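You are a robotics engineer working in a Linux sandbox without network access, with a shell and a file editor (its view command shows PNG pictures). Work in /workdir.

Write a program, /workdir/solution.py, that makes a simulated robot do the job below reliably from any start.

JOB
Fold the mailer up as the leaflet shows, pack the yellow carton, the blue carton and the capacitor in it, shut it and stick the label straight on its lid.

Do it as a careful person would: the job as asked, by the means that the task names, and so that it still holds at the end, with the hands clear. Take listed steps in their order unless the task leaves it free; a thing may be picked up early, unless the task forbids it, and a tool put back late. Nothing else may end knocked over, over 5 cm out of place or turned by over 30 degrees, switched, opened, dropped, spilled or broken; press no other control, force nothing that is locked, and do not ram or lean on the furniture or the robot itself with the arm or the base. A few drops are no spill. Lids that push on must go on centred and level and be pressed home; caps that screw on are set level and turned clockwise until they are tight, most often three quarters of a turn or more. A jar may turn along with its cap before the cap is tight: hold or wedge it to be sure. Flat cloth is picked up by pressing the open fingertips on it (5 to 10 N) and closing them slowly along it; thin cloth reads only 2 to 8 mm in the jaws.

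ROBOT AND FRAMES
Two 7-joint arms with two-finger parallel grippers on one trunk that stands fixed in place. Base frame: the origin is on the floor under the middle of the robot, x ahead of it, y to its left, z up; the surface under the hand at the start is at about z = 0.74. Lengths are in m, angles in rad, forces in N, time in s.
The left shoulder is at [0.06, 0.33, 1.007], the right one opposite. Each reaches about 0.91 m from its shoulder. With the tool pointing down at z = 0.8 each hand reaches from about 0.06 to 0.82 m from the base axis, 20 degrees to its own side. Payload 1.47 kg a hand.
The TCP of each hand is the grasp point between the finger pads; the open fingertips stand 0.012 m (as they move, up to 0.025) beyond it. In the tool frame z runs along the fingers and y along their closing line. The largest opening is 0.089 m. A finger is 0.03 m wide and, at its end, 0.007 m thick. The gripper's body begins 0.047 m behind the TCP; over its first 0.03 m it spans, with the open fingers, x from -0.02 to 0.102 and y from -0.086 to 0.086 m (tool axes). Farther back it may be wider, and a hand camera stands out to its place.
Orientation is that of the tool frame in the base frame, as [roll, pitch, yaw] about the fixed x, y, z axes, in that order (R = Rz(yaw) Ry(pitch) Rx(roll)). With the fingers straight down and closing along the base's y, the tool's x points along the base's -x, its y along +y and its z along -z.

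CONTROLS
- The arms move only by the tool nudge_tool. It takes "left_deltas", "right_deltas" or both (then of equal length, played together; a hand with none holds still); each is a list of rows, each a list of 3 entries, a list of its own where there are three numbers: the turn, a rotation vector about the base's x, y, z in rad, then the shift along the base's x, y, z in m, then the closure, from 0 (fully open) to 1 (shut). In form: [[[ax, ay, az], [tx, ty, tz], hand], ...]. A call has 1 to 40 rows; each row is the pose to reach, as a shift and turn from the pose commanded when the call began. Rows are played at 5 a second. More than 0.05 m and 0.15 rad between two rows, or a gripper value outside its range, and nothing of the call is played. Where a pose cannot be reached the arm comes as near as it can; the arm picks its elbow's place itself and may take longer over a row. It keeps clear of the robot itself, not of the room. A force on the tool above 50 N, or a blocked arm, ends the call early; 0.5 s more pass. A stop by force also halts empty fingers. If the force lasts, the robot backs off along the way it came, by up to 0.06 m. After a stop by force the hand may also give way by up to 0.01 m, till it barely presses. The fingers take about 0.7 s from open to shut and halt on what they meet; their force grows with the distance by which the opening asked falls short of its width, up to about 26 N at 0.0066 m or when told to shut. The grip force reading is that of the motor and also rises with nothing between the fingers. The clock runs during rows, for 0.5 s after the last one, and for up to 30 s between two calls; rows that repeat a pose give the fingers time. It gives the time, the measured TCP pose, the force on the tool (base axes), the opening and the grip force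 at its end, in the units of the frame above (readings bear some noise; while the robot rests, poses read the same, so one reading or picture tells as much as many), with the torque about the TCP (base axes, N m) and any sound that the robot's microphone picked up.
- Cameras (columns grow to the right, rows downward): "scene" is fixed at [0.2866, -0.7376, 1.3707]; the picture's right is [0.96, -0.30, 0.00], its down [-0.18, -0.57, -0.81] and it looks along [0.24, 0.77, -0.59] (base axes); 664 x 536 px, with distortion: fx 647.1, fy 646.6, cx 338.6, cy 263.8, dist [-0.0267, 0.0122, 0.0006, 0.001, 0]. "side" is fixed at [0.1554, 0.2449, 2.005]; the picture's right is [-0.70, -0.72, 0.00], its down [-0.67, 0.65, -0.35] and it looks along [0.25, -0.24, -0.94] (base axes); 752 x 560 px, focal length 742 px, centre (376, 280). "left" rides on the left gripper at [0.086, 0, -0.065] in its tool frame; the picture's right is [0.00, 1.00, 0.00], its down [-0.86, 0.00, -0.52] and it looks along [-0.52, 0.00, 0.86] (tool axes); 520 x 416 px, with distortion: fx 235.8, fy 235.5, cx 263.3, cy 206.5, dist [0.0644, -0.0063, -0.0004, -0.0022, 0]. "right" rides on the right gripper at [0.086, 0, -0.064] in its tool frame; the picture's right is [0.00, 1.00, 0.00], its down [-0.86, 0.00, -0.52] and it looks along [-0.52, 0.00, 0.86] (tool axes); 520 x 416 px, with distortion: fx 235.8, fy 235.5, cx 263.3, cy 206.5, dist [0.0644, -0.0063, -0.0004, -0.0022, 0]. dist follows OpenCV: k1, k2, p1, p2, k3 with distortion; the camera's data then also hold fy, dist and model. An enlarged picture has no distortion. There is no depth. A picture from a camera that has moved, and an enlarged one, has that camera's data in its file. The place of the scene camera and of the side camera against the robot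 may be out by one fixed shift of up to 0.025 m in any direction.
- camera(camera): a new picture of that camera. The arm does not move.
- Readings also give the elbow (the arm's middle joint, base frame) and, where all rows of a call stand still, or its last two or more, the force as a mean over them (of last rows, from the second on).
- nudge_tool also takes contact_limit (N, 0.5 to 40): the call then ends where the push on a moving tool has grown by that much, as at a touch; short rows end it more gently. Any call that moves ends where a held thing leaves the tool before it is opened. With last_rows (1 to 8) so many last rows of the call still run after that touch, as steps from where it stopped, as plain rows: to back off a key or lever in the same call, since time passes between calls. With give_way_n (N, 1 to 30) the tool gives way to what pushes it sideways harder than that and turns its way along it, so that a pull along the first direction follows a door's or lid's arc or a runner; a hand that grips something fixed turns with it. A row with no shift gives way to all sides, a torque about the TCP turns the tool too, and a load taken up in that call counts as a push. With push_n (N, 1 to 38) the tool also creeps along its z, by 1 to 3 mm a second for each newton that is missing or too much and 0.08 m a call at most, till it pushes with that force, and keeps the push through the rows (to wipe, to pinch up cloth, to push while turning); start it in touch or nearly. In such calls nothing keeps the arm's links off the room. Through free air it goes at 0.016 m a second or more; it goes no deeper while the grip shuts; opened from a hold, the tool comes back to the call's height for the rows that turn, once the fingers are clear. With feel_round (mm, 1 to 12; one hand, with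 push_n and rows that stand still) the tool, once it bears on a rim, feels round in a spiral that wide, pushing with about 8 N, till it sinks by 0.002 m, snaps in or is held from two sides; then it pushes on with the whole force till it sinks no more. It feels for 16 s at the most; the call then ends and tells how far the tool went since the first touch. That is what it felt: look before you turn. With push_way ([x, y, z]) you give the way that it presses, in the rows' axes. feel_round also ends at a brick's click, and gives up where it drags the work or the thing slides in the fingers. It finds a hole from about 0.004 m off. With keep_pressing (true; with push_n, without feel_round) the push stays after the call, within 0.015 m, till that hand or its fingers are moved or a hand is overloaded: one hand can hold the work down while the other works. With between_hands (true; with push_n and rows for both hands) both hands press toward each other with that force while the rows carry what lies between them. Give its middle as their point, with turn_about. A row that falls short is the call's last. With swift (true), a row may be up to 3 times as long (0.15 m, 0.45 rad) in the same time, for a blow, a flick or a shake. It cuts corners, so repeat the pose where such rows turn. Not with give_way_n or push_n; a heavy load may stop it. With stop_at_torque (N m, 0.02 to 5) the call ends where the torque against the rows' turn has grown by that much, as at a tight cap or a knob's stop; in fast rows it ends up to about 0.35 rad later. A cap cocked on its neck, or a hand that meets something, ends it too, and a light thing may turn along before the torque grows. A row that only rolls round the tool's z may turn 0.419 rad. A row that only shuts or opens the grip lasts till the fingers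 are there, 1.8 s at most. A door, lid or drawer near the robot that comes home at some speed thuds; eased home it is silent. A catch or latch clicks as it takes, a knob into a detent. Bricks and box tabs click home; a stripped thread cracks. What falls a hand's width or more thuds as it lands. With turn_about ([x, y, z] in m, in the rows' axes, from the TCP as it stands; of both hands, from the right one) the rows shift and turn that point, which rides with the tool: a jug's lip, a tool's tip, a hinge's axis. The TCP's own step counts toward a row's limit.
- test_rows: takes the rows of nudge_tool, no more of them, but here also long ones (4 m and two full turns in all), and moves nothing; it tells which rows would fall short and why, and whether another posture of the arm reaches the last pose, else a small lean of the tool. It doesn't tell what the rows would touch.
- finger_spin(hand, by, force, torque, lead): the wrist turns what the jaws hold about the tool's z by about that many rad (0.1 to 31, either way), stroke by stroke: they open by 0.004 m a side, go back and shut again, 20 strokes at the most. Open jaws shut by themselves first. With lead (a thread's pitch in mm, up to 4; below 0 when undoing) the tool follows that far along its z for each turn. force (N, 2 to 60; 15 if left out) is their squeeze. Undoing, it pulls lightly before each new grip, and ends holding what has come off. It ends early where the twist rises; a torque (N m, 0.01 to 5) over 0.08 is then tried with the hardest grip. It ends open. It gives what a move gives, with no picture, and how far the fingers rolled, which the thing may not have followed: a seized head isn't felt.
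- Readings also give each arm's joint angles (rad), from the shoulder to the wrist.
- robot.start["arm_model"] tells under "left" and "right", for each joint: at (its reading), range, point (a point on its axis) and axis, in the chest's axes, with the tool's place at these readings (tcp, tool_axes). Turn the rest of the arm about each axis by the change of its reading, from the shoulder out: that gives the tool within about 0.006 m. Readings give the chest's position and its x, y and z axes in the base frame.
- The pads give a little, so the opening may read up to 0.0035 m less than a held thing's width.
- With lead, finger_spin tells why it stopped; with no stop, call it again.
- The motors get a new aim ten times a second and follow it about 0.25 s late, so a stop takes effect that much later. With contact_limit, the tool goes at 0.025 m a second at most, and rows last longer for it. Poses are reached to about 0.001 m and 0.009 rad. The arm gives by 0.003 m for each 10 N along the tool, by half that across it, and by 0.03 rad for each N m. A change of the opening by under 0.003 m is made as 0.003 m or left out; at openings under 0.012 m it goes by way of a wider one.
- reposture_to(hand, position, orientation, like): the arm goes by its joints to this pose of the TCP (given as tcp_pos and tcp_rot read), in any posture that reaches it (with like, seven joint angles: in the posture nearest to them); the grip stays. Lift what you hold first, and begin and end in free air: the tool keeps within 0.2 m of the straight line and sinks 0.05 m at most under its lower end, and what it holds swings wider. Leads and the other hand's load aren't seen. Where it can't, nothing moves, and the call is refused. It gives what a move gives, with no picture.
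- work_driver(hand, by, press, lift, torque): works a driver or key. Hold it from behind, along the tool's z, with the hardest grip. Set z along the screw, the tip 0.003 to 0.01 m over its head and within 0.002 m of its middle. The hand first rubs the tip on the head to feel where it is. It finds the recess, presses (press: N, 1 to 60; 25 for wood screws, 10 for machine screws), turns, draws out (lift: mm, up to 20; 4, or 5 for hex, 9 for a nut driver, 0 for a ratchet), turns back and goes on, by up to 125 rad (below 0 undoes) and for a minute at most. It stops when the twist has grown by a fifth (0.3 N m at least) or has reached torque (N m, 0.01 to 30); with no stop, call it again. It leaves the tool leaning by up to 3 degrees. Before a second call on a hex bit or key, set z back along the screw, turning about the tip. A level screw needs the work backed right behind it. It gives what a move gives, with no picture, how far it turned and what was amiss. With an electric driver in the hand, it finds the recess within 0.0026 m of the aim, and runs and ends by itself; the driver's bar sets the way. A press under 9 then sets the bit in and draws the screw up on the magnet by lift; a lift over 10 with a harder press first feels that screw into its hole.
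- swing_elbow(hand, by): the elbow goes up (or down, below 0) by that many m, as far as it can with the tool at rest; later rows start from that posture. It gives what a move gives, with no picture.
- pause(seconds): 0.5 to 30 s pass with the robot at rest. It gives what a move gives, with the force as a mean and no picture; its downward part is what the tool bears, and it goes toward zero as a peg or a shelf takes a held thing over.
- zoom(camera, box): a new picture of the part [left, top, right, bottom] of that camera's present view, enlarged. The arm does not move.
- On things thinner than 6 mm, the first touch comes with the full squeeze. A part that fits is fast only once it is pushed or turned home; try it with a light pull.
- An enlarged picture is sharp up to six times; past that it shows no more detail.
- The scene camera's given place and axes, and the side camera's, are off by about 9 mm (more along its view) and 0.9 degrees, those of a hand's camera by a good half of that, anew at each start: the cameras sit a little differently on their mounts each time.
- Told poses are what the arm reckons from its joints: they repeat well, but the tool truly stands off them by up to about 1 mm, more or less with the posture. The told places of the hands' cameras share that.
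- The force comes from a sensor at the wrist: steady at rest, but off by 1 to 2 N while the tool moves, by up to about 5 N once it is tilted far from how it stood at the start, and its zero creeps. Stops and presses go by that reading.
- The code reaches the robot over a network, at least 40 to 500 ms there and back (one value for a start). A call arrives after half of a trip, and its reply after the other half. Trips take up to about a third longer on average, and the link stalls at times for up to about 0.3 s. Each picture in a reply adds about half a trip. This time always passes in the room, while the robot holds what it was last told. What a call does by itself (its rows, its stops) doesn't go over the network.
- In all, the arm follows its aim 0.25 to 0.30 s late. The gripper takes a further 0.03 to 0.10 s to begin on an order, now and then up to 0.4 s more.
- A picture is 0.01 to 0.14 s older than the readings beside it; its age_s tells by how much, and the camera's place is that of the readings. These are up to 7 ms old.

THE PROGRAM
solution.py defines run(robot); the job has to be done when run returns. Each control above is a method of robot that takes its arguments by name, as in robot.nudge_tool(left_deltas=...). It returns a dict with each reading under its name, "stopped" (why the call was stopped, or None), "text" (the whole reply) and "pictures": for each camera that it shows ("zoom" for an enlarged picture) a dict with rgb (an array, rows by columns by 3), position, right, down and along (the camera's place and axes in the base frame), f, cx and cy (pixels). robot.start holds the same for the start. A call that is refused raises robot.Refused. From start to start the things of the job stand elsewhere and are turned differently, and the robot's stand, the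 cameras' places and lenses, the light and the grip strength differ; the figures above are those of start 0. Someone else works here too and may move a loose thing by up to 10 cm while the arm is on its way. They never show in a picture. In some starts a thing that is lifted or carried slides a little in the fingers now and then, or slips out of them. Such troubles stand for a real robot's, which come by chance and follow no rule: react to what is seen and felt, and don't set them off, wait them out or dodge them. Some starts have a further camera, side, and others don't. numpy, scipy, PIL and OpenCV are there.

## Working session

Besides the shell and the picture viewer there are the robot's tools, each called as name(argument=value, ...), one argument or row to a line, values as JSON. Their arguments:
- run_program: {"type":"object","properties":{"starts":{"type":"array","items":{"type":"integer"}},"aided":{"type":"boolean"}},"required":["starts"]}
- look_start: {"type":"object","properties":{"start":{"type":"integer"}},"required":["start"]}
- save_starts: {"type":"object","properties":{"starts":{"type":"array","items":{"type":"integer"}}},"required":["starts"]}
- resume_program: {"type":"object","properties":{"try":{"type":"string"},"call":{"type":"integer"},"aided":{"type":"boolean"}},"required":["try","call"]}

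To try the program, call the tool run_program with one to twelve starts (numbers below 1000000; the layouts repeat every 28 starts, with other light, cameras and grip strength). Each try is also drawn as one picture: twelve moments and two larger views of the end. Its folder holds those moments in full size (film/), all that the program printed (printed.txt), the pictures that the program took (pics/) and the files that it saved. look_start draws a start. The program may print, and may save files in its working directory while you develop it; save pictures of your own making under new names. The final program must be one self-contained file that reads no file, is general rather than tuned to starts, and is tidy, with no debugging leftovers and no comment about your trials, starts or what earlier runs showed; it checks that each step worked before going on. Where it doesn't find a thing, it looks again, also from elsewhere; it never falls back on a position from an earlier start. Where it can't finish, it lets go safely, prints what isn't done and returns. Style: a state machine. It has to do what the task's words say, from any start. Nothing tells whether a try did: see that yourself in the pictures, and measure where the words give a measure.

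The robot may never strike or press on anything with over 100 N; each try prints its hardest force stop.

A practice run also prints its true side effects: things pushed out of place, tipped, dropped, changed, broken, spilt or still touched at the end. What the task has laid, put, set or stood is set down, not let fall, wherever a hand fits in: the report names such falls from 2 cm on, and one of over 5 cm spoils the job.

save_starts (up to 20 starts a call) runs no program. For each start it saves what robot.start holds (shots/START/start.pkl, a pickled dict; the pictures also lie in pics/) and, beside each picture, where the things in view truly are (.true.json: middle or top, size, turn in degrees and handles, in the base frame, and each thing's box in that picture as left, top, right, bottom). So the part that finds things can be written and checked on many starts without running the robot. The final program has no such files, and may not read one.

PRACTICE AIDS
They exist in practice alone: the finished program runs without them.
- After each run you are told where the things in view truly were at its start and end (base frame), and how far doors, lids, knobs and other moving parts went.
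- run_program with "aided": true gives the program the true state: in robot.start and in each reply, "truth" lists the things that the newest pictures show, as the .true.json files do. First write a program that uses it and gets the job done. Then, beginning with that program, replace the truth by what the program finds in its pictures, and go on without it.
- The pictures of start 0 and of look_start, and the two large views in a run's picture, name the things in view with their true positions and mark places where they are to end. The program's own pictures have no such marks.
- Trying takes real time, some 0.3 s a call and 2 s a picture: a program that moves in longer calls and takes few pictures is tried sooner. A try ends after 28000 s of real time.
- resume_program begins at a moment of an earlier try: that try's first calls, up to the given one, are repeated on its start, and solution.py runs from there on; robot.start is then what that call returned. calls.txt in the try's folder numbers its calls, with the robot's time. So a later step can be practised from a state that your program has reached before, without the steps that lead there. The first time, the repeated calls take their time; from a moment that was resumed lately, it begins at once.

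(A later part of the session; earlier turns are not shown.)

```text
truly, parts that move: mailer left front ear turns from 90 (shut) to 0 (open) degrees: -0 at the start, -6.7 to 150.2 on the way, 89.4 at the end; mailer right outer wall turns from 90 (shut) to 0 (open) degrees: -0 at the start, -0 to 90.4 on the way, 89.5 at the end; mailer right wall top turns from 90 (shut) to 0 (open) degrees: -0 at the start, -0.9 to 99.5 on the way, 93 at the end; mailer right back ear turns from 90 (shut) to 0 (open) degrees: 0 at the start, -21.7 to 142.4 on the way, 89.5 at the end; mailer right inner wall turns from 90 (shut) to 0 (open) degrees: -0 at the start, -0 to 108.6 on the way, 86.3 at the end; mailer right front ear turns from 90 (shut) to 0 (open) degrees: -0 at the start, -6.7 to 149.3 on the way, 89.4 at the end; mailer back wall turns from 90 (shut) to 0 (open) degrees: -0 at the start, -0.1 to 145.8 on the way, 91.2 at the end; mailer left inner wall turns from 90 (shut) to 0 (open) degrees: -0 at the start, -0 to 109.7 on the way, 95.8 at the end
The mailer is folded, packed, shut and labelled.

start 64: the program ran to its end; ended at 1007 s after 471 calls; force stops 1, the hardest at 50 N; side effects: none; picture: runs/078_start64/film.png
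truly, at the start (base frame, m): mailer middle [0.573, 0.042, 0.741], turned -89.0 degrees; yellow carton middle [0.768, 0.21, 0.749], turned -19.0 degrees; mailer inside top [0.577, 0.042, 0.743], turned -89.0 degrees; blue carton middle [0.614, 0.344, 0.748], turned 11.0 degrees; capacitor middle [0.444, 0.248, 0.749], turned -7.0 degrees; label middle [0.608, -0.274, 0.816], turned -84.0 degrees; mailer right front ear middle [0.496, -0.065, 0.741], turned to -0.0 degrees (shut 90.0, open 0.0); mailer right inner wall middle [0.577, -0.138, 0.741], turned to -0.0 degrees (shut 90.0, open 0.0); mailer right wall top middle [0.577, -0.106, 0.741], turned to -0.0 degrees (shut 90.0, open 0.0); mailer right outer wall middle [0.576, -0.073, 0.741], turned to -0.0 degrees (shut 90.0, open 0.0); mailer front wall middle [0.492, 0.04, 0.741], turned to 0.0 degrees (shut 90.0, open 0.0); mailer left front ear middle [0.491, 0.145, 0.741], turned to -0.0 degrees (shut 90.0, open 0.0); label feeder middle [0.657, -0.269, 0.777], turned -84.0 degrees; mailer right back ear middle [0.655, -0.061, 0.741], turned to 0.0 degrees (shut 90.0, open 0.0); mailer left inner wall middle [0.568, 0.222, 0.741], turned to -0.0 degrees (shut 90.0, open 0.0); mailer left wall top middle [0.569, 0.19, 0.741], turned to -0.0 degrees (shut 90.0, open 0.0)
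truly, at the end (base frame, m): mailer middle [0.478, 0.052, 0.741], turned -85.0 degrees; yellow carton middle [0.472, 0.099, 0.752], turned -175.0 degrees; mailer inside top [0.482, 0.053, 0.743], turned -85.0 degrees; blue carton middle [0.48, 0.008, 0.751], turned -84.0 degrees; capacitor middle [0.476, 0.054, 0.752], turned -174.0 degrees; label middle [0.479, 0.034, 0.8], turned -85.0 degrees; mailer left wall top middle [0.47, 0.135, 0.801], turned to 87.7 degrees (shut 90.0, open 0.0); mailer right wall top middle [0.486, -0.03, 0.8], turned to 93.2 degrees (shut 90.0, open 0.0); mailer left front ear middle [0.441, 0.132, 0.77], turned to 89.4 degrees (shut 90.0, open 0.0); mailer right front ear middle [0.456, -0.033, 0.77], turned to 89.4 degrees (shut 90.0, open 0.0); mailer left outer wall middle [0.47, 0.138, 0.771], turned to 89.5 degrees (shut 90.0, open 0.0); mailer right outer wall middle [0.486, -0.033, 0.771], turned to 89.5 degrees (shut 90.0, open 0.0); mailer left lid wing middle [0.472, 0.125, 0.777], turned to 94.9 degrees (shut 90.0, open 0.0); mailer left inner wall middle [0.47, 0.131, 0.772], turned to 91.6 degrees (shut 90.0, open 0.0); mailer right lid wing middle [0.486, -0.02, 0.777], turned to 94.7 degrees (shut 90.0, open 0.0); mailer right inner wall middle [0.485, -0.026, 0.771], turned to 86.1 degrees (shut 90.0, open 0.0)
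truly, parts that move: mailer right front ear turns from 90 (shut) to 0 (open) degrees: -0 at the start, -6.7 to 147.5 on the way, 89.4 at the end; mailer right inner wall turns from 90 (shut) to 0 (open) degrees: -0 at the start, -0 to 108.4 on the way, 86.1 at the end; mailer right wall top turns from 90 (shut) to 0 (open) degrees: -0 at the start, -0.9 to 99.5 on the way, 93.2 at the end; mailer right outer wall turns from 90 (shut) to 0 (open) degrees: -0 at the start, -0 to 90.4 on the way, 89.5 at the end; mailer front wall turns from 90 (shut) to 0 (open) degrees: 0 at the start, 0 to 139.4 on the way, 89.3 at the end; mailer left front ear turns from 90 (shut) to 0 (open) degrees: -0 at the start, -6.7 to 149.1 on the way, 89.4 at the end; mailer right back ear turns from 90 (shut) to 0 (open) degrees: 0 at the start, -26.1 to 144.5 on the way, 89.5 at the end; mailer left inner wall turns from 90 (shut) to 0 (open) degrees: -0 at the start, -0 to 109 on the way, 91.6 at the end
yellow: stopped in row 9 (left hand): the held thing left the tool; the commanded pose is now the measured one
blue: stopped in row 13 (left hand): the held thing left the tool; the commanded pose is now the measured one
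The mailer is folded, packed, shut and labelled.

start 65: the program ran to its end; ended at 1245 s after 511 calls; force stops 0; side effects: none; picture: runs/078_start65/film.png
truly, at the start (base frame, m): mailer middle [0.7, -0.052, 0.741], turned 112.0 degrees; yellow carton middle [0.7, 0.235, 0.749], turned -172.0 degrees; mailer inside top [0.696, -0.053, 0.743], turned 112.0 degrees; blue carton middle [0.57, 0.194, 0.748], turned -151.0 degrees; capacitor middle [0.757, 0.305, 0.749], turned -167.0 degrees; label middle [0.605, -0.385, 0.816], turned -58.0 degrees; mailer tuck flap middle [0.48, -0.139, 0.741], turned to -0.0 degrees (shut 90.0, open 0.0); mailer lid middle [0.551, -0.111, 0.741], turned to -0.0 degrees (shut 90.0, open 0.0); mailer right lid wing middle [0.515, -0.022, 0.741], turned to 0.0 degrees (shut 90.0, open 0.0); mailer left lid wing middle [0.586, -0.2, 0.741], turned to 0.0 degrees (shut 90.0, open 0.0); mailer back wall middle [0.624, -0.082, 0.741], turned to -0.0 degrees (shut 90.0, open 0.0); mailer right back ear middle [0.587, 0.016, 0.741], turned to 0.0 degrees (shut 90.0, open 0.0); mailer left back ear middle [0.665, -0.179, 0.741], turned to 0.0 degrees (shut 90.0, open 0.0); label feeder middle [0.647, -0.359, 0.777], turned -58.0 degrees; mailer right outer wall middle [0.657, 0.055, 0.741], turned to -0.0 degrees (shut 90.0, open 0.0); mailer right wall top middle [0.645, 0.086, 0.741], turned to -0.0 degrees (shut 90.0, open 0.0)
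truly, at the end (base frame, m): mailer middle [0.576, 0.063, 0.741], turned -90.0 degrees; yellow carton middle [0.573, 0.11, 0.752], turned -1.0 degrees; mailer inside top [0.58, 0.063, 0.743], turned -90.0 degrees; blue carton middle [0.571, 0.018, 0.751], turned 180.0 degrees; capacitor middle [0.573, 0.066, 0.752], turned 178.0 degrees; label middle [0.576, 0.043, 0.8], turned -91.0 degrees; mailer left wall top middle [0.576, 0.146, 0.801], turned to 87.1 degrees (shut 90.0, open 0.0); mailer right wall top middle [0.576, -0.02, 0.8], turned to 93.1 degrees (shut 90.0, open 0.0); mailer left front ear middle [0.546, 0.145, 0.77], turned to 89.4 degrees (shut 90.0, open 0.0); mailer right front ear middle [0.546, -0.02, 0.77], turned to 89.4 degrees (shut 90.0, open 0.0); mailer right outer wall middle [0.576, -0.023, 0.771], turned to 89.5 degrees (shut 90.0, open 0.0); mailer left outer wall middle [0.576, 0.149, 0.771], turned to 89.5 degrees (shut 90.0, open 0.0); mailer left lid wing middle [0.577, 0.135, 0.777], turned to 96.1 degrees (shut 90.0, open 0.0); mailer right lid wing middle [0.577, -0.01, 0.777], turned to 94.3 degrees (shut 90.0, open 0.0); mailer left inner wall middle [0.576, 0.142, 0.772], turned to 92.2 degrees (shut 90.0, open 0.0); mailer right inner wall middle [0.576, -0.016, 0.771], turned to 86.2 degrees (shut 90.0, open 0.0)
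truly, parts that move: mailer tuck flap turns from 90 (shut) to 0 (open) degrees: -0 at the start, -2.2 to 128.6 on the way, 88.1 at the end; mailer lid turns from 90 (shut) to 0 (open) degrees: -0 at the start, -5.6 to 91.5 on the way, 91.5 at the end; mailer right lid wing turns from 90 (shut) to 0 (open) degrees: 0 at the start, 0 to 160.7 on the way, 94.3 at the end; mailer left lid wing turns from 90 (shut) to 0 (open) degrees: 0 at the start, -0.1 to 163.8 on the way, 96.1 at the end; mailer back wall turns from 90 (shut) to 0 (open) degrees: -0 at the start, -0 to 144.6 on the way, 91.2 at the end; mailer right back ear turns from 90 (shut) to 0 (open) degrees: 0 at the start, -18.7 to 143.1 on the way, 89.5 at the end; mailer left back ear turns from 90 (shut) to 0 (open) degrees: 0 at the start, -18.7 to 143.7 on the way, 89.5 at the end; mailer right outer wall turns from 90 (shut) to 0 (open) degrees: -0 at the start, -0.1 to 90.4 on the way, 89.5 at the end
align: the blue carton is not between the fingers
The mailer is folded, packed, shut and labelled.

start 66: the program ran to its end; ended at 1035 s after 439 calls; force stops 0; side effects: none; picture: runs/078_start66/film.png
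truly, at the start (base frame, m): mailer middle [0.588, -0.036, 0.741], turned -14.0 degrees; yellow carton middle [0.833, 0.113, 0.749], turned 136.0 degrees; mailer inside top [0.589, -0.033, 0.743], turned -14.0 degrees; blue carton middle [0.484, 0.304, 0.748], turned -12.0 degrees; capacitor middle [0.497, 0.22, 0.749], turned -108.0 degrees; label middle [0.681, -0.244, 0.816], turned -105.0 degrees; mailer left lid wing middle [0.533, 0.142, 0.741], turned to 0.0 degrees (shut 90.0, open 0.0); mailer left front ear middle [0.468, -0.089, 0.741], turned to -0.0 degrees (shut 90.0, open 0.0); mailer tuck flap middle [0.644, 0.193, 0.741], turned to -0.0 degrees (shut 90.0, open 0.0); mailer front wall middle [0.569, -0.115, 0.741], turned to 0.0 degrees (shut 90.0, open 0.0); mailer left outer wall middle [0.476, -0.009, 0.741], turned to -0.0 degrees (shut 90.0, open 0.0); mailer left wall top middle [0.444, -0.001, 0.741], turned to -0.0 degrees (shut 90.0, open 0.0); mailer left inner wall middle [0.413, 0.006, 0.741], turned to -0.0 degrees (shut 90.0, open 0.0); mailer lid middle [0.626, 0.119, 0.741], turned to -0.0 degrees (shut 90.0, open 0.0); mailer left back ear middle [0.505, 0.066, 0.741], turned to 0.0 degrees (shut 90.0, open 0.0); mailer back wall middle [0.608, 0.042, 0.741], turned to -0.0 degrees (shut 90.0, open 0.0)
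truly, at the end (base frame, m): mailer middle [0.52, -0.029, 0.741], turned -87.0 degrees; yellow carton middle [0.514, 0.019, 0.752], turned -177.0 degrees; mailer inside top [0.524, -0.029, 0.743], turned -87.0 degrees; blue carton middle [0.519, -0.075, 0.751], turned -87.0 degrees; capacitor middle [0.516, -0.027, 0.752], turned -177.0 degrees; label middle [0.521, -0.048, 0.8], turned -87.0 degrees; mailer left wall top middle [0.516, 0.054, 0.801], turned to 84.7 degrees (shut 90.0, open 0.0); mailer right wall top middle [0.525, -0.111, 0.8], turned to 91.7 degrees (shut 90.0, open 0.0); mailer left front ear middle [0.486, 0.052, 0.77], turned to 89.4 degrees (shut 90.0, open 0.0); mailer left outer wall middle [0.515, 0.057, 0.771], turned to 89.5 degrees (shut 90.0, open 0.0); mailer right front ear middle [0.495, -0.113, 0.77], turned to 89.4 degrees (shut 90.0, open 0.0); mailer left inner wall middle [0.516, 0.05, 0.772], turned to 94.5 degrees (shut 90.0, open 0.0); mailer left lid wing middle [0.517, 0.044, 0.777], turned to 95.5 degrees (shut 90.0, open 0.0); mailer right outer wall middle [0.525, -0.115, 0.771], turned to 89.5 degrees (shut 90.0, open 0.0); mailer right lid wing middle [0.525, -0.102, 0.777], turned to 93.2 degrees (shut 90.0, open 0.0); mailer right inner wall middle [0.525, -0.108, 0.772], turned to 87.6 degrees (shut 90.0, open 0.0)
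truly, parts that move: mailer left lid wing turns from 90 (shut) to 0 (open) degrees: 0 at the start, 0 to 163 on the way, 95.5 at the end; mailer left front ear turns from 90 (shut) to 0 (open) degrees: -0 at the start, -6.6 to 147.3 on the way, 89.4 at the end; mailer tuck flap turns from 90 (shut) to 0 (open) degrees: -0 at the start, -1.2 to 129.6 on the way, 88.1 at the end; mailer front wall turns from 90 (shut) to 0 (open) degrees: 0 at the start, -0.1 to 139.3 on the way, 89.3 at the end; mailer left outer wall turns from 90 (shut) to 0 (open) degrees: -0 at the start, -0 to 90.4 on the way, 89.5 at the end; mailer left wall top turns from 90 (shut) to 0 (open) degrees: -0 at the start, -0.2 to 90.3 on the way, 84.7 at the end; mailer left inner wall turns from 90 (shut) to 0 (open) degrees: -0 at the start, -0 to 109.7 on the way, 94.5 at the end; mailer lid turns from 90 (shut) to 0 (open) degrees: -0 at the start, -6 to 91.5 on the way, 91.5 at the end
The mailer is folded, packed, shut and labelled.

start 67: the program ran to its end; ended at 1312 s after 544 calls; force stops 1, the hardest at 50 N; side effects: sp label is still touched; picture: runs/078_start67/film.png
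truly, at the start (base frame, m): mailer middle [0.597, 0.13, 0.741], turned 152.0 degrees; yellow carton middle [0.561, 0.48, 0.749], turned 149.0 degrees; mailer inside top [0.595, 0.127, 0.743], turned 152.0 degrees; blue carton middle [0.691, 0.353, 0.748], turned 123.0 degrees; capacitor middle [0.52, 0.334, 0.749], turned 99.0 degrees; label middle [0.509, -0.194, 0.816], turned -112.0 degrees; mailer right lid wing middle [0.437, 0.034, 0.741], turned to 0.0 degrees (shut 90.0, open 0.0); mailer lid middle [0.521, -0.011, 0.741], turned to -0.0 degrees (shut 90.0, open 0.0); mailer tuck flap middle [0.486, -0.078, 0.741], turned to -0.0 degrees (shut 90.0, open 0.0); mailer right back ear middle [0.467, 0.109, 0.741], turned to 0.0 degrees (shut 90.0, open 0.0); mailer back wall middle [0.559, 0.058, 0.741], turned to -0.0 degrees (shut 90.0, open 0.0); mailer left lid wing middle [0.606, -0.057, 0.741], turned to 0.0 degrees (shut 90.0, open 0.0); mailer right inner wall middle [0.438, 0.215, 0.741], turned to -0.0 degrees (shut 90.0, open 0.0); mailer right wall top middle [0.466, 0.2, 0.741], turned to -0.0 degrees (shut 90.0, open 0.0); label feeder middle [0.554, -0.212, 0.777], turned -112.0 degrees; mailer right outer wall middle [0.495, 0.184, 0.741], turned to -0.0 degrees (shut 90.0, open 0.0)
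truly, at the end (base frame, m): mailer middle [0.533, 0.229, 0.741], turned -88.0 degrees; yellow carton middle [0.523, 0.277, 0.752], turned 2.0 degrees; mailer inside top [0.537, 0.23, 0.743], turned -88.0 degrees; blue carton middle [0.524, 0.181, 0.751], turned 2.0 degrees; capacitor middle [0.523, 0.231, 0.752], turned 3.0 degrees; label middle [0.46, -0.015, 0.976], turned -87.0 degrees; mailer left wall top middle [0.53, 0.312, 0.8], turned to 91.2 degrees (shut 90.0, open 0.0); mailer lid middle [0.533, 0.229, 0.798], turned to 91.3 degrees (shut 90.0, open 0.0); mailer left lid wing middle [0.531, 0.302, 0.777], turned to 95.9 degrees (shut 90.0, open 0.0); mailer left front ear middle [0.5, 0.311, 0.77], turned to 89.4 degrees (shut 90.0, open 0.0); mailer left outer wall middle [0.53, 0.315, 0.771], turned to 89.5 degrees (shut 90.0, open 0.0); mailer left inner wall middle [0.53, 0.308, 0.772], turned to 88.1 degrees (shut 90.0, open 0.0); mailer left back ear middle [0.558, 0.313, 0.769], turned to 89.5 degrees (shut 90.0, open 0.0); mailer front wall middle [0.481, 0.228, 0.771], turned to 89.1 degrees (shut 90.0, open 0.0); mailer tuck flap middle [0.484, 0.228, 0.77], turned to 88.2 degrees (shut 90.0, open 0.0); mailer right wall top middle [0.536, 0.147, 0.801], turned to 90.4 degrees (shut 90.0, open 0.0)
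truly, parts that move: mailer right lid wing turns from 90 (shut) to 0 (open) degrees: 0 at the start, 0 to 160 on the way, 93.8 at the end; mailer lid turns from 90 (shut) to 0 (open) degrees: -0 at the start, -4.1 to 91.4 on the way, 91.3 at the end; mailer tuck flap turns from 90 (shut) to 0 (open) degrees: -0 at the start, -2.9 to 128.8 on the way, 88.2 at the end; mailer right back ear turns from 90 (shut) to 0 (open) degrees: 0 at the start, -20.9 to 139 on the way, 89.5 at the end; mailer back wall turns from 90 (shut) to 0 (open) degrees: -0 at the start, -0.1 to 145.5 on the way, 91.3 at the end; mailer left lid wing turns from 90 (shut) to 0 (open) degrees: 0 at the start, 0 to 164.3 on the way, 95.9 at the end; mailer right inner wall turns from 90 (shut) to 0 (open) degrees: -0 at the start, -0 to 109 on the way, 88.9 at the end; mailer right wall top turns from 90 (shut) to 0 (open) degrees: -0 at the start, -0.9 to 98.7 on the way, 90.4 at the end
stick: no posture of the arm reaches the label's places
stick: no posture of the arm reaches the label's places
stick: no posture of the arm reaches the label's places
stick: no posture of the arm reaches the label's places
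stick: no posture of the arm reaches the label's places
stick: no posture of the arm reaches the label's places

start 68: the program ran to its end; ended at 1041 s after 469 calls; force stops 0; side effects: none; picture: runs/078_start68/film.png
truly, at the start (base frame, m): mailer middle [0.529, 0.02, 0.741], turned -135.0 degrees; yellow carton middle [0.654, 0.363, 0.749], turned 77.0 degrees; mailer inside top [0.532, 0.017, 0.743], turned -135.0 degrees; blue carton middle [0.495, 0.373, 0.748], turned 137.0 degrees; capacitor middle [0.399, 0.206, 0.749], turned 136.0 degrees; label middle [0.384, -0.256, 0.816], turned -81.0 degrees; label feeder middle [0.432, -0.248, 0.777], turned -81.0 degrees; mailer right wall top middle [0.424, -0.085, 0.741], turned to -0.0 degrees (shut 90.0, open 0.0); mailer right inner wall middle [0.402, -0.108, 0.741], turned to -0.0 degrees (shut 90.0, open 0.0); mailer right outer wall middle [0.448, -0.062, 0.741], turned to -0.0 degrees (shut 90.0, open 0.0); mailer right back ear middle [0.511, -0.111, 0.741], turned to 0.0 degrees (shut 90.0, open 0.0); mailer right front ear middle [0.399, 0.002, 0.741], turned to -0.0 degrees (shut 90.0, open 0.0); mailer right lid wing middle [0.575, -0.161, 0.741], turned to 0.0 degrees (shut 90.0, open 0.0); mailer back wall middle [0.587, -0.037, 0.741], turned to -0.0 degrees (shut 90.0, open 0.0); mailer lid middle [0.643, -0.093, 0.741], turned to -0.0 degrees (shut 90.0, open 0.0); mailer front wall middle [0.472, 0.077, 0.741], turned to 0.0 degrees (shut 90.0, open 0.0)
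truly, at the end (base frame, m): mailer middle [0.531, 0.156, 0.741], turned -73.0 degrees; yellow carton middle [0.512, 0.198, 0.752], turned -161.0 degrees; mailer inside top [0.534, 0.157, 0.743], turned -73.0 degrees; blue carton middle [0.539, 0.108, 0.751], turned 107.0 degrees; capacitor middle [0.526, 0.155, 0.752], turned 16.0 degrees; label middle [0.533, 0.135, 0.8], turned -74.0 degrees; mailer left wall top middle [0.507, 0.235, 0.8], turned to 90.9 degrees (shut 90.0, open 0.0); mailer right wall top middle [0.554, 0.077, 0.8], turned to 91.0 degrees (shut 90.0, open 0.0); mailer left front ear middle [0.479, 0.227, 0.77], turned to 89.4 degrees (shut 90.0, open 0.0); mailer left outer wall middle [0.506, 0.239, 0.771], turned to 89.5 degrees (shut 90.0, open 0.0); label feeder middle [0.432, -0.248, 0.777], turned -81.0 degrees; mailer left lid wing middle [0.511, 0.226, 0.777], turned to 94.9 degrees (shut 90.0, open 0.0); mailer right front ear middle [0.526, 0.069, 0.77], turned to 89.4 degrees (shut 90.0, open 0.0); mailer left inner wall middle [0.508, 0.232, 0.772], turned to 88.4 degrees (shut 90.0, open 0.0); mailer right outer wall middle [0.555, 0.074, 0.771], turned to 89.5 degrees (shut 90.0, open 0.0); mailer right lid wing middle [0.553, 0.086, 0.777], turned to 93.6 degrees (shut 90.0, open 0.0)
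truly, parts that move: mailer right wall top turns from 90 (shut) to 0 (open) degrees: -0 at the start, -0.9 to 98.8 on the way, 91 at the end; mailer right inner wall turns from 90 (shut) to 0 (open) degrees: -0 at the start, -0 to 109.2 on the way, 88.3 at the end; mailer right outer wall turns from 90 (shut) to 0 (open) degrees: -0 at the start, -0 to 90.4 on the way, 89.5 at the end; mailer right back ear turns from 90 (shut) to 0 (open) degrees: 0 at the start, -24.6 to 138.5 on the way, 89.5 at the end; mailer right front ear turns from 90 (shut) to 0 (open) degrees: -0 at the start, -6 to 148.9 on the way, 89.4 at the end; mailer right lid wing turns from 90 (shut) to 0 (open) degrees: 0 at the start, 0 to 161.8 on the way, 93.6 at the end; mailer back wall turns from 90 (shut) to 0 (open) degrees: -0 at the start, -0 to 146.9 on the way, 91.2 at the end; mailer lid turns from 90 (shut) to 0 (open) degrees: -0 at the start, -5.5 to 91.5 on the way, 91.3 at the end
The mailer is folded, packed, shut and labelled.

start 70: the program ran to its end; ended at 1004 s after 431 calls; force stops 0; side effects: none; picture: runs/078_start70/film.png
truly, at the start (base frame, m): mailer middle [0.535, 0.114, 0.741], turned -73.0 degrees; yellow carton middle [0.65, 0.439, 0.749], turned -115.0 degrees; mailer inside top [0.538, 0.115, 0.743], turned -73.0 degrees; blue carton middle [0.549, 0.424, 0.748], turned 122.0 degrees; capacitor middle [0.759, 0.404, 0.749], turned -47.0 degrees; label middle [0.583, -0.226, 0.816], turned -95.0 degrees; mailer right front ear middle [0.489, -0.009, 0.741], turned to -0.0 degrees (shut 90.0, open 0.0); mailer right outer wall middle [0.568, 0.004, 0.741], turned to -0.0 degrees (shut 90.0, open 0.0); mailer front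 wall middle [0.457, 0.091, 0.741], turned to 0.0 degrees (shut 90.0, open 0.0); mailer right wall top middle [0.578, -0.028, 0.741], turned to -0.0 degrees (shut 90.0, open 0.0); mailer right inner wall middle [0.587, -0.058, 0.741], turned to -0.0 degrees (shut 90.0, open 0.0); mailer right back ear middle [0.641, 0.037, 0.741], turned to 0.0 degrees (shut 90.0, open 0.0); mailer left front ear middle [0.428, 0.192, 0.741], turned to -0.0 degrees (shut 90.0, open 0.0); mailer back wall middle [0.612, 0.138, 0.741], turned to -0.0 degrees (shut 90.0, open 0.0); label feeder middle [0.632, -0.23, 0.777], turned -95.0 degrees; mailer left outer wall middle [0.501, 0.225, 0.741], turned to -0.0 degrees (shut 90.0, open 0.0)
truly, at the end (base frame, m): mailer middle [0.542, 0.189, 0.741], turned -79.0 degrees; yellow carton middle [0.529, 0.235, 0.752], turned 12.0 degrees; mailer inside top [0.545, 0.19, 0.743], turned -79.0 degrees; blue carton middle [0.549, 0.145, 0.751], turned 103.0 degrees; capacitor middle [0.539, 0.191, 0.752], turned 12.0 degrees; label middle [0.545, 0.168, 0.8], turned -78.0 degrees; mailer right wall top middle [0.558, 0.108, 0.801], turned to 86.6 degrees (shut 90.0, open 0.0); mailer left wall top middle [0.525, 0.27, 0.801], turned to 87.3 degrees (shut 90.0, open 0.0); mailer right front ear middle [0.529, 0.103, 0.77], turned to 89.4 degrees (shut 90.0, open 0.0); mailer left front ear middle [0.497, 0.265, 0.77], turned to 89.4 degrees (shut 90.0, open 0.0); mailer right outer wall middle [0.558, 0.105, 0.771], turned to 89.5 degrees (shut 90.0, open 0.0); mailer left outer wall middle [0.525, 0.274, 0.771], turned to 89.5 degrees (shut 90.0, open 0.0); mailer right lid wing middle [0.557, 0.118, 0.777], turned to 92.8 degrees (shut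 90.0, open 0.0); mailer right inner wall middle [0.557, 0.112, 0.772], turned to 92.7 degrees (shut 90.0, open 0.0); mailer left lid wing middle [0.529, 0.261, 0.777], turned to 95.0 degrees (shut 90.0, open 0.0); mailer left inner wall middle [0.526, 0.267, 0.772], turned to 92.0 degrees (shut 90.0, open 0.0)
truly, parts that move: mailer right front ear turns from 90 (shut) to 0 (open) degrees: -0 at the start, -6.1 to 143.6 on the way, 89.4 at the end; mailer right outer wall turns from 90 (shut) to 0 (open) degrees: -0 at the start, -0 to 90.4 on the way, 89.5 at the end; mailer front wall turns from 90 (shut) to 0 (open) degrees: 0 at the start, 0 to 139.1 on the way, 89.3 at the end; mailer right wall top turns from 90 (shut) to 0 (open) degrees: -0 at the start, -0.9 to 98.3 on the way, 86.6 at the end; mailer right inner wall turns from 90 (shut) to 0 (open) degrees: -0 at the start, -0 to 109.4 on the way, 92.7 at the end; mailer right back ear turns from 90 (shut) to 0 (open) degrees: 0 at the start, -20.9 to 138.2 on the way, 89.5 at the end; mailer left front ear turns from 90 (shut) to 0 (open) degrees: -0 at the start, -6.1 to 148.2 on the way, 89.4 at the end; mailer back wall turns from 90 (shut) to 0 (open) degrees: -0 at the start, -0 to 145.5 on the way, 91.2 at the end
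The mailer is folded, packed, shut and labelled.

start 71: the program ran to its end; ended at 1096 s after 482 calls; force stops 0; side effects: none; picture: runs/078_start71/film.png
truly, at the start (base frame, m): mailer middle [0.686, -0.009, 0.741], turned 112.0 degrees; yellow carton middle [0.707, 0.251, 0.749], turned -150.0 degrees; mailer inside top [0.682, -0.011, 0.743], turned 112.0 degrees; blue carton middle [0.617, 0.355, 0.748], turned 32.0 degrees; capacitor middle [0.473, 0.133, 0.749], turned 57.0 degrees; label middle [0.593, -0.321, 0.816], turned -124.0 degrees; mailer right inner wall middle [0.618, 0.158, 0.741], turned to -0.0 degrees (shut 90.0, open 0.0); mailer right wall top middle [0.63, 0.128, 0.741], turned to -0.0 degrees (shut 90.0, open 0.0); mailer tuck flap middle [0.467, -0.098, 0.741], turned to -0.0 degrees (shut 90.0, open 0.0); mailer right back ear middle [0.573, 0.058, 0.741], turned to 0.0 degrees (shut 90.0, open 0.0); mailer right outer wall middle [0.642, 0.098, 0.741], turned to -0.0 degrees (shut 90.0, open 0.0); mailer right lid wing middle [0.501, 0.02, 0.741], turned to 0.0 degrees (shut 90.0, open 0.0); mailer lid middle [0.537, -0.069, 0.741], turned to -0.0 degrees (shut 90.0, open 0.0); mailer left lid wing middle [0.573, -0.158, 0.741], turned to 0.0 degrees (shut 90.0, open 0.0); mailer back wall middle [0.61, -0.04, 0.741], turned to -0.0 degrees (shut 90.0, open 0.0); mailer right front ear middle [0.72, 0.118, 0.741], turned to -0.0 degrees (shut 90.0, open 0.0)
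truly, at the end (base frame, m): mailer middle [0.49, -0.002, 0.741], turned -94.0 degrees; yellow carton middle [0.493, 0.047, 0.752], turned 177.0 degrees; mailer inside top [0.494, -0.002, 0.743], turned -94.0 degrees; blue carton middle [0.484, -0.045, 0.751], turned -94.0 degrees; capacitor middle [0.489, 0.001, 0.752], turned -4.0 degrees; label middle [0.489, -0.022, 0.8], turned -94.0 degrees; mailer right wall top middle [0.485, -0.084, 0.8], turned to 92.8 degrees (shut 90.0, open 0.0); mailer left wall top middle [0.495, 0.081, 0.801], turned to 87.6 degrees (shut 90.0, open 0.0); mailer right front ear middle [0.455, -0.082, 0.77], turned to 89.4 degrees (shut 90.0, open 0.0); mailer left front ear middle [0.466, 0.083, 0.77], turned to 89.4 degrees (shut 90.0, open 0.0); mailer right outer wall middle [0.484, -0.088, 0.771], turned to 89.5 degrees (shut 90.0, open 0.0); mailer right lid wing middle [0.486, -0.074, 0.777], turned to 95.2 degrees (shut 90.0, open 0.0); mailer right inner wall middle [0.485, -0.08, 0.772], turned to 86.5 degrees (shut 90.0, open 0.0); mailer left outer wall middle [0.495, 0.084, 0.771], turned to 89.5 degrees (shut 90.0, open 0.0); mailer left lid wing middle [0.495, 0.071, 0.777], turned to 94.3 degrees (shut 90.0, open 0.0); mailer left inner wall middle [0.495, 0.077, 0.772], turned to 91.7 degrees (shut 90.0, open 0.0)
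truly, parts that move: mailer right inner wall turns from 90 (shut) to 0 (open) degrees: -0 at the start, -0 to 108 on the way, 86.5 at the end; mailer right wall top turns from 90 (shut) to 0 (open) degrees: -0 at the start, -1 to 99.4 on the way, 92.8 at the end; mailer tuck flap turns from 90 (shut) to 0 (open) degrees: -0 at the start, -0.7 to 129.9 on the way, 88.1 at the end; mailer right back ear turns from 90 (shut) to 0 (open) degrees: 0 at the start, -19.2 to 141.6 on the way, 89.5 at the end; mailer right outer wall turns from 90 (shut) to 0 (open) degrees: -0 at the start, -0 to 90.4 on the way, 89.5 at the end; mailer right lid wing turns from 90 (shut) to 0 (open) degrees: 0 at the start, 0 to 162.9 on the way, 95.2 at the end; mailer lid turns from 90 (shut) to 0 (open) degrees: -0 at the start, -5.5 to 91.5 on the way, 91.5 at the end; mailer left lid wing turns from 90 (shut) to 0 (open) degrees: 0 at the start, 0 to 161 on the way, 94.3 at the end
capacitor: the capacitor is not between the fingers
The mailer is folded, packed, shut and labelled.

start 74: the program ran to its end; ended at 1281 s after 542 calls; force stops 0; side effects: none; picture: runs/078_start74/film.png
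truly, at the start (base frame, m): mailer middle [0.54, 0.087, 0.741], turned -169.0 degrees; yellow carton middle [0.697, 0.317, 0.749], turned 19.0 degrees; mailer inside top [0.541, 0.083, 0.743], turned -169.0 degrees; blue carton middle [0.531, 0.278, 0.748], turned -70.0 degrees; capacitor middle [0.503, 0.37, 0.749], turned -169.0 degrees; label middle [0.434, -0.29, 0.816], turned -80.0 degrees; mailer right back ear middle [0.453, -0.011, 0.741], turned to 0.0 degrees (shut 90.0, open 0.0); mailer right lid wing middle [0.477, -0.089, 0.741], turned to 0.0 degrees (shut 90.0, open 0.0); mailer right inner wall middle [0.363, 0.053, 0.741], turned to -0.0 degrees (shut 90.0, open 0.0); mailer right wall top middle [0.395, 0.059, 0.741], turned to -0.0 degrees (shut 90.0, open 0.0); mailer right outer wall middle [0.427, 0.065, 0.741], turned to -0.0 degrees (shut 90.0, open 0.0); mailer back wall middle [0.556, 0.008, 0.741], turned to -0.0 degrees (shut 90.0, open 0.0); mailer lid middle [0.571, -0.07, 0.741], turned to -0.0 degrees (shut 90.0, open 0.0); label feeder middle [0.482, -0.282, 0.777], turned -80.0 degrees; mailer right front ear middle [0.422, 0.145, 0.741], turned to -0.0 degrees (shut 90.0, open 0.0); mailer tuck flap middle [0.586, -0.144, 0.741], turned to -0.0 degrees (shut 90.0, open 0.0)
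truly, at the end (base frame, m): mailer middle [0.536, 0.164, 0.741], turned -81.0 degrees; yellow carton middle [0.525, 0.209, 0.752], turned -171.0 degrees; mailer inside top [0.54, 0.165, 0.743], turned -81.0 degrees; blue carton middle [0.541, 0.12, 0.751], turned -170.0 degrees; capacitor middle [0.539, 0.167, 0.752], turned 10.0 degrees; label middle [0.536, 0.144, 0.8], turned -82.0 degrees; mailer right wall top middle [0.55, 0.083, 0.8], turned to 93.0 degrees (shut 90.0, open 0.0); mailer left wall top middle [0.523, 0.246, 0.8], turned to 91.2 degrees (shut 90.0, open 0.0); mailer right front ear middle [0.521, 0.078, 0.77], turned to 89.4 degrees (shut 90.0, open 0.0); mailer left front ear middle [0.494, 0.241, 0.77], turned to 89.4 degrees (shut 90.0, open 0.0); mailer right outer wall middle [0.55, 0.08, 0.771], turned to 89.5 degrees (shut 90.0, open 0.0); mailer right lid wing middle [0.549, 0.093, 0.777], turned to 94.5 degrees (shut 90.0, open 0.0); mailer right inner wall middle [0.549, 0.087, 0.771], turned to 86.3 degrees (shut 90.0, open 0.0); mailer left outer wall middle [0.522, 0.249, 0.771], turned to 89.5 degrees (shut 90.0, open 0.0); mailer left lid wing middle [0.526, 0.236, 0.777], turned to 95.0 degrees (shut 90.0, open 0.0); mailer left inner wall middle [0.523, 0.242, 0.772], turned to 88.1 degrees (shut 90.0, open 0.0)
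truly, parts that move: mailer right back ear turns from 90 (shut) to 0 (open) degrees: 0 at the start, -23.9 to 140.7 on the way, 89.5 at the end; mailer right lid wing turns from 90 (shut) to 0 (open) degrees: 0 at the start, 0 to 161.9 on the way, 94.5 at the end; mailer right inner wall turns from 90 (shut) to 0 (open) degrees: -0 at the start, -0 to 110.1 on the way, 86.3 at the end; mailer right wall top turns from 90 (shut) to 0 (open) degrees: -0 at the start, -0.9 to 99.4 on the way, 93 at the end; mailer right outer wall turns from 90 (shut) to 0 (open) degrees: -0 at the start, -0 to 90.4 on the way, 89.5 at the end; mailer back wall turns from 90 (shut) to 0 (open) degrees: -0 at the start, -0.1 to 146.6 on the way, 91.2 at the end; mailer lid turns from 90 (shut) to 0 (open) degrees: -0 at the start, -5.3 to 91.5 on the way, 91.5 at the end; mailer right front ear turns from 90 (shut) to 0 (open) degrees: -0 at the start, -6.4 to 150.3 on the way, 89.4 at the end
align: the yellow carton is not between the fingers
yellow: stopped in row 19 (left hand): the held thing left the tool; the commanded pose is now the measured on
capacitor: stopped in row 40 (left hand): the held thing left the tool; the commanded pose is now the measured
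The mailer is folded, packed, shut and labelled.

start 77: the program ran to its end; ended at 1034 s after 431 calls; force stops 0; side effects: none; picture: runs/078_start77/film.png
truly, at the start (base frame, m): mailer middle [0.327, -0.028, 0.741], turned -97.0 degrees; yellow carton middle [0.532, 0.162, 0.749], turned 111.0 degrees; mailer inside top [0.331, -0.028, 0.743], turned -97.0 degrees; blue carton middle [0.348, 0.287, 0.748], turned 112.0 degrees; capacitor middle [0.461, 0.201, 0.749], turned 40.0 degrees; label middle [0.395, -0.363, 0.816], turned -118.0 degrees; mailer left inner wall middle [0.348, 0.151, 0.741], turned to -0.0 degrees (shut 90.0, open 0.0); mailer left wall top middle [0.344, 0.12, 0.741], turned to -0.0 degrees (shut 90.0, open 0.0); mailer right back ear middle [0.395, -0.141, 0.741], turned to 0.0 degrees (shut 90.0, open 0.0); mailer back wall middle [0.408, -0.037, 0.741], turned to -0.0 degrees (shut 90.0, open 0.0); mailer left back ear middle [0.418, 0.068, 0.741], turned to 0.0 degrees (shut 90.0, open 0.0); mailer left outer wall middle [0.341, 0.087, 0.741], turned to -0.0 degrees (shut 90.0, open 0.0); mailer right outer wall middle [0.314, -0.142, 0.741], turned to -0.0 degrees (shut 90.0, open 0.0); mailer right lid wing middle [0.476, -0.141, 0.741], turned to 0.0 degrees (shut 90.0, open 0.0); mailer right wall top middle [0.311, -0.175, 0.741], turned to -0.0 degrees (shut 90.0, open 0.0); mailer lid middle [0.487, -0.046, 0.741], turned to -0.0 degrees (shut 90.0, open 0.0)
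truly, at the end (base frame, m): mailer middle [0.493, 0.084, 0.741], turned -77.0 degrees; yellow carton middle [0.482, 0.121, 0.752], turned 13.0 degrees; mailer inside top [0.497, 0.085, 0.743], turned -77.0 degrees; blue carton middle [0.502, 0.043, 0.751], turned 103.0 degrees; capacitor middle [0.491, 0.088, 0.752], turned 13.0 degrees; label middle [0.494, 0.064, 0.8], turned -78.0 degrees; mailer left wall top middle [0.475, 0.165, 0.8], turned to 91.5 degrees (shut 90.0, open 0.0); mailer right wall top middle [0.511, 0.003, 0.8], turned to 92.7 degrees (shut 90.0, open 0.0); mailer left front ear middle [0.446, 0.158, 0.77], turned to 89.4 degrees (shut 90.0, open 0.0); mailer right front ear middle [0.483, -0.003, 0.77], turned to 89.4 degrees (shut 90.0, open 0.0); mailer left outer wall middle [0.474, 0.168, 0.771], turned to 89.5 degrees (shut 90.0, open 0.0); mailer left lid wing middle [0.478, 0.155, 0.777], turned to 96.0 degrees (shut 90.0, open 0.0); mailer left inner wall middle [0.476, 0.161, 0.772], turned to 87.8 degrees (shut 90.0, open 0.0); mailer right outer wall middle [0.512, 0.0, 0.771], turned to 89.5 degrees (shut 90.0, open 0.0); mailer right lid wing middle [0.51, 0.013, 0.777], turned to 95.0 degrees (shut 90.0, open 0.0); mailer right inner wall middle [0.51, 0.007, 0.772], turned to 86.6 degrees (shut 90.0, open 0.0)
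truly, parts that move: mailer left inner wall turns from 90 (shut) to 0 (open) degrees: -0 at the start, -0 to 109.1 on the way, 87.8 at the end; mailer left wall top turns from 90 (shut) to 0 (open) degrees: -0 at the start, -0.1 to 97.5 on the way, 91.5 at the end; mailer right back ear turns from 90 (shut) to 0 (open) degrees: 0 at the start, -25.3 to 143.2 on the way, 89.5 at the end; mailer back wall turns from 90 (shut) to 0 (open) degrees: -0 at the start, -0 to 147.1 on the way, 91.2 at the end; mailer left back ear turns from 90 (shut) to 0 (open) degrees: 0 at the start, -25.3 to 142 on the way, 89.5 at the end; mailer left outer wall turns from 90 (shut) to 0 (open) degrees: -0 at the start, -0 to 90.4 on the way, 89.5 at the end; mailer right outer wall turns from 90 (shut) to 0 (open) degrees: -0 at the start, -0 to 90.4 on the way, 89.5 at the end; mailer right lid wing turns from 90 (shut) to 0 (open) degrees: 0 at the start, -0.3 to 161.8 on the way, 95 at the end
The mailer is folded, packed, shut and labelled.
```

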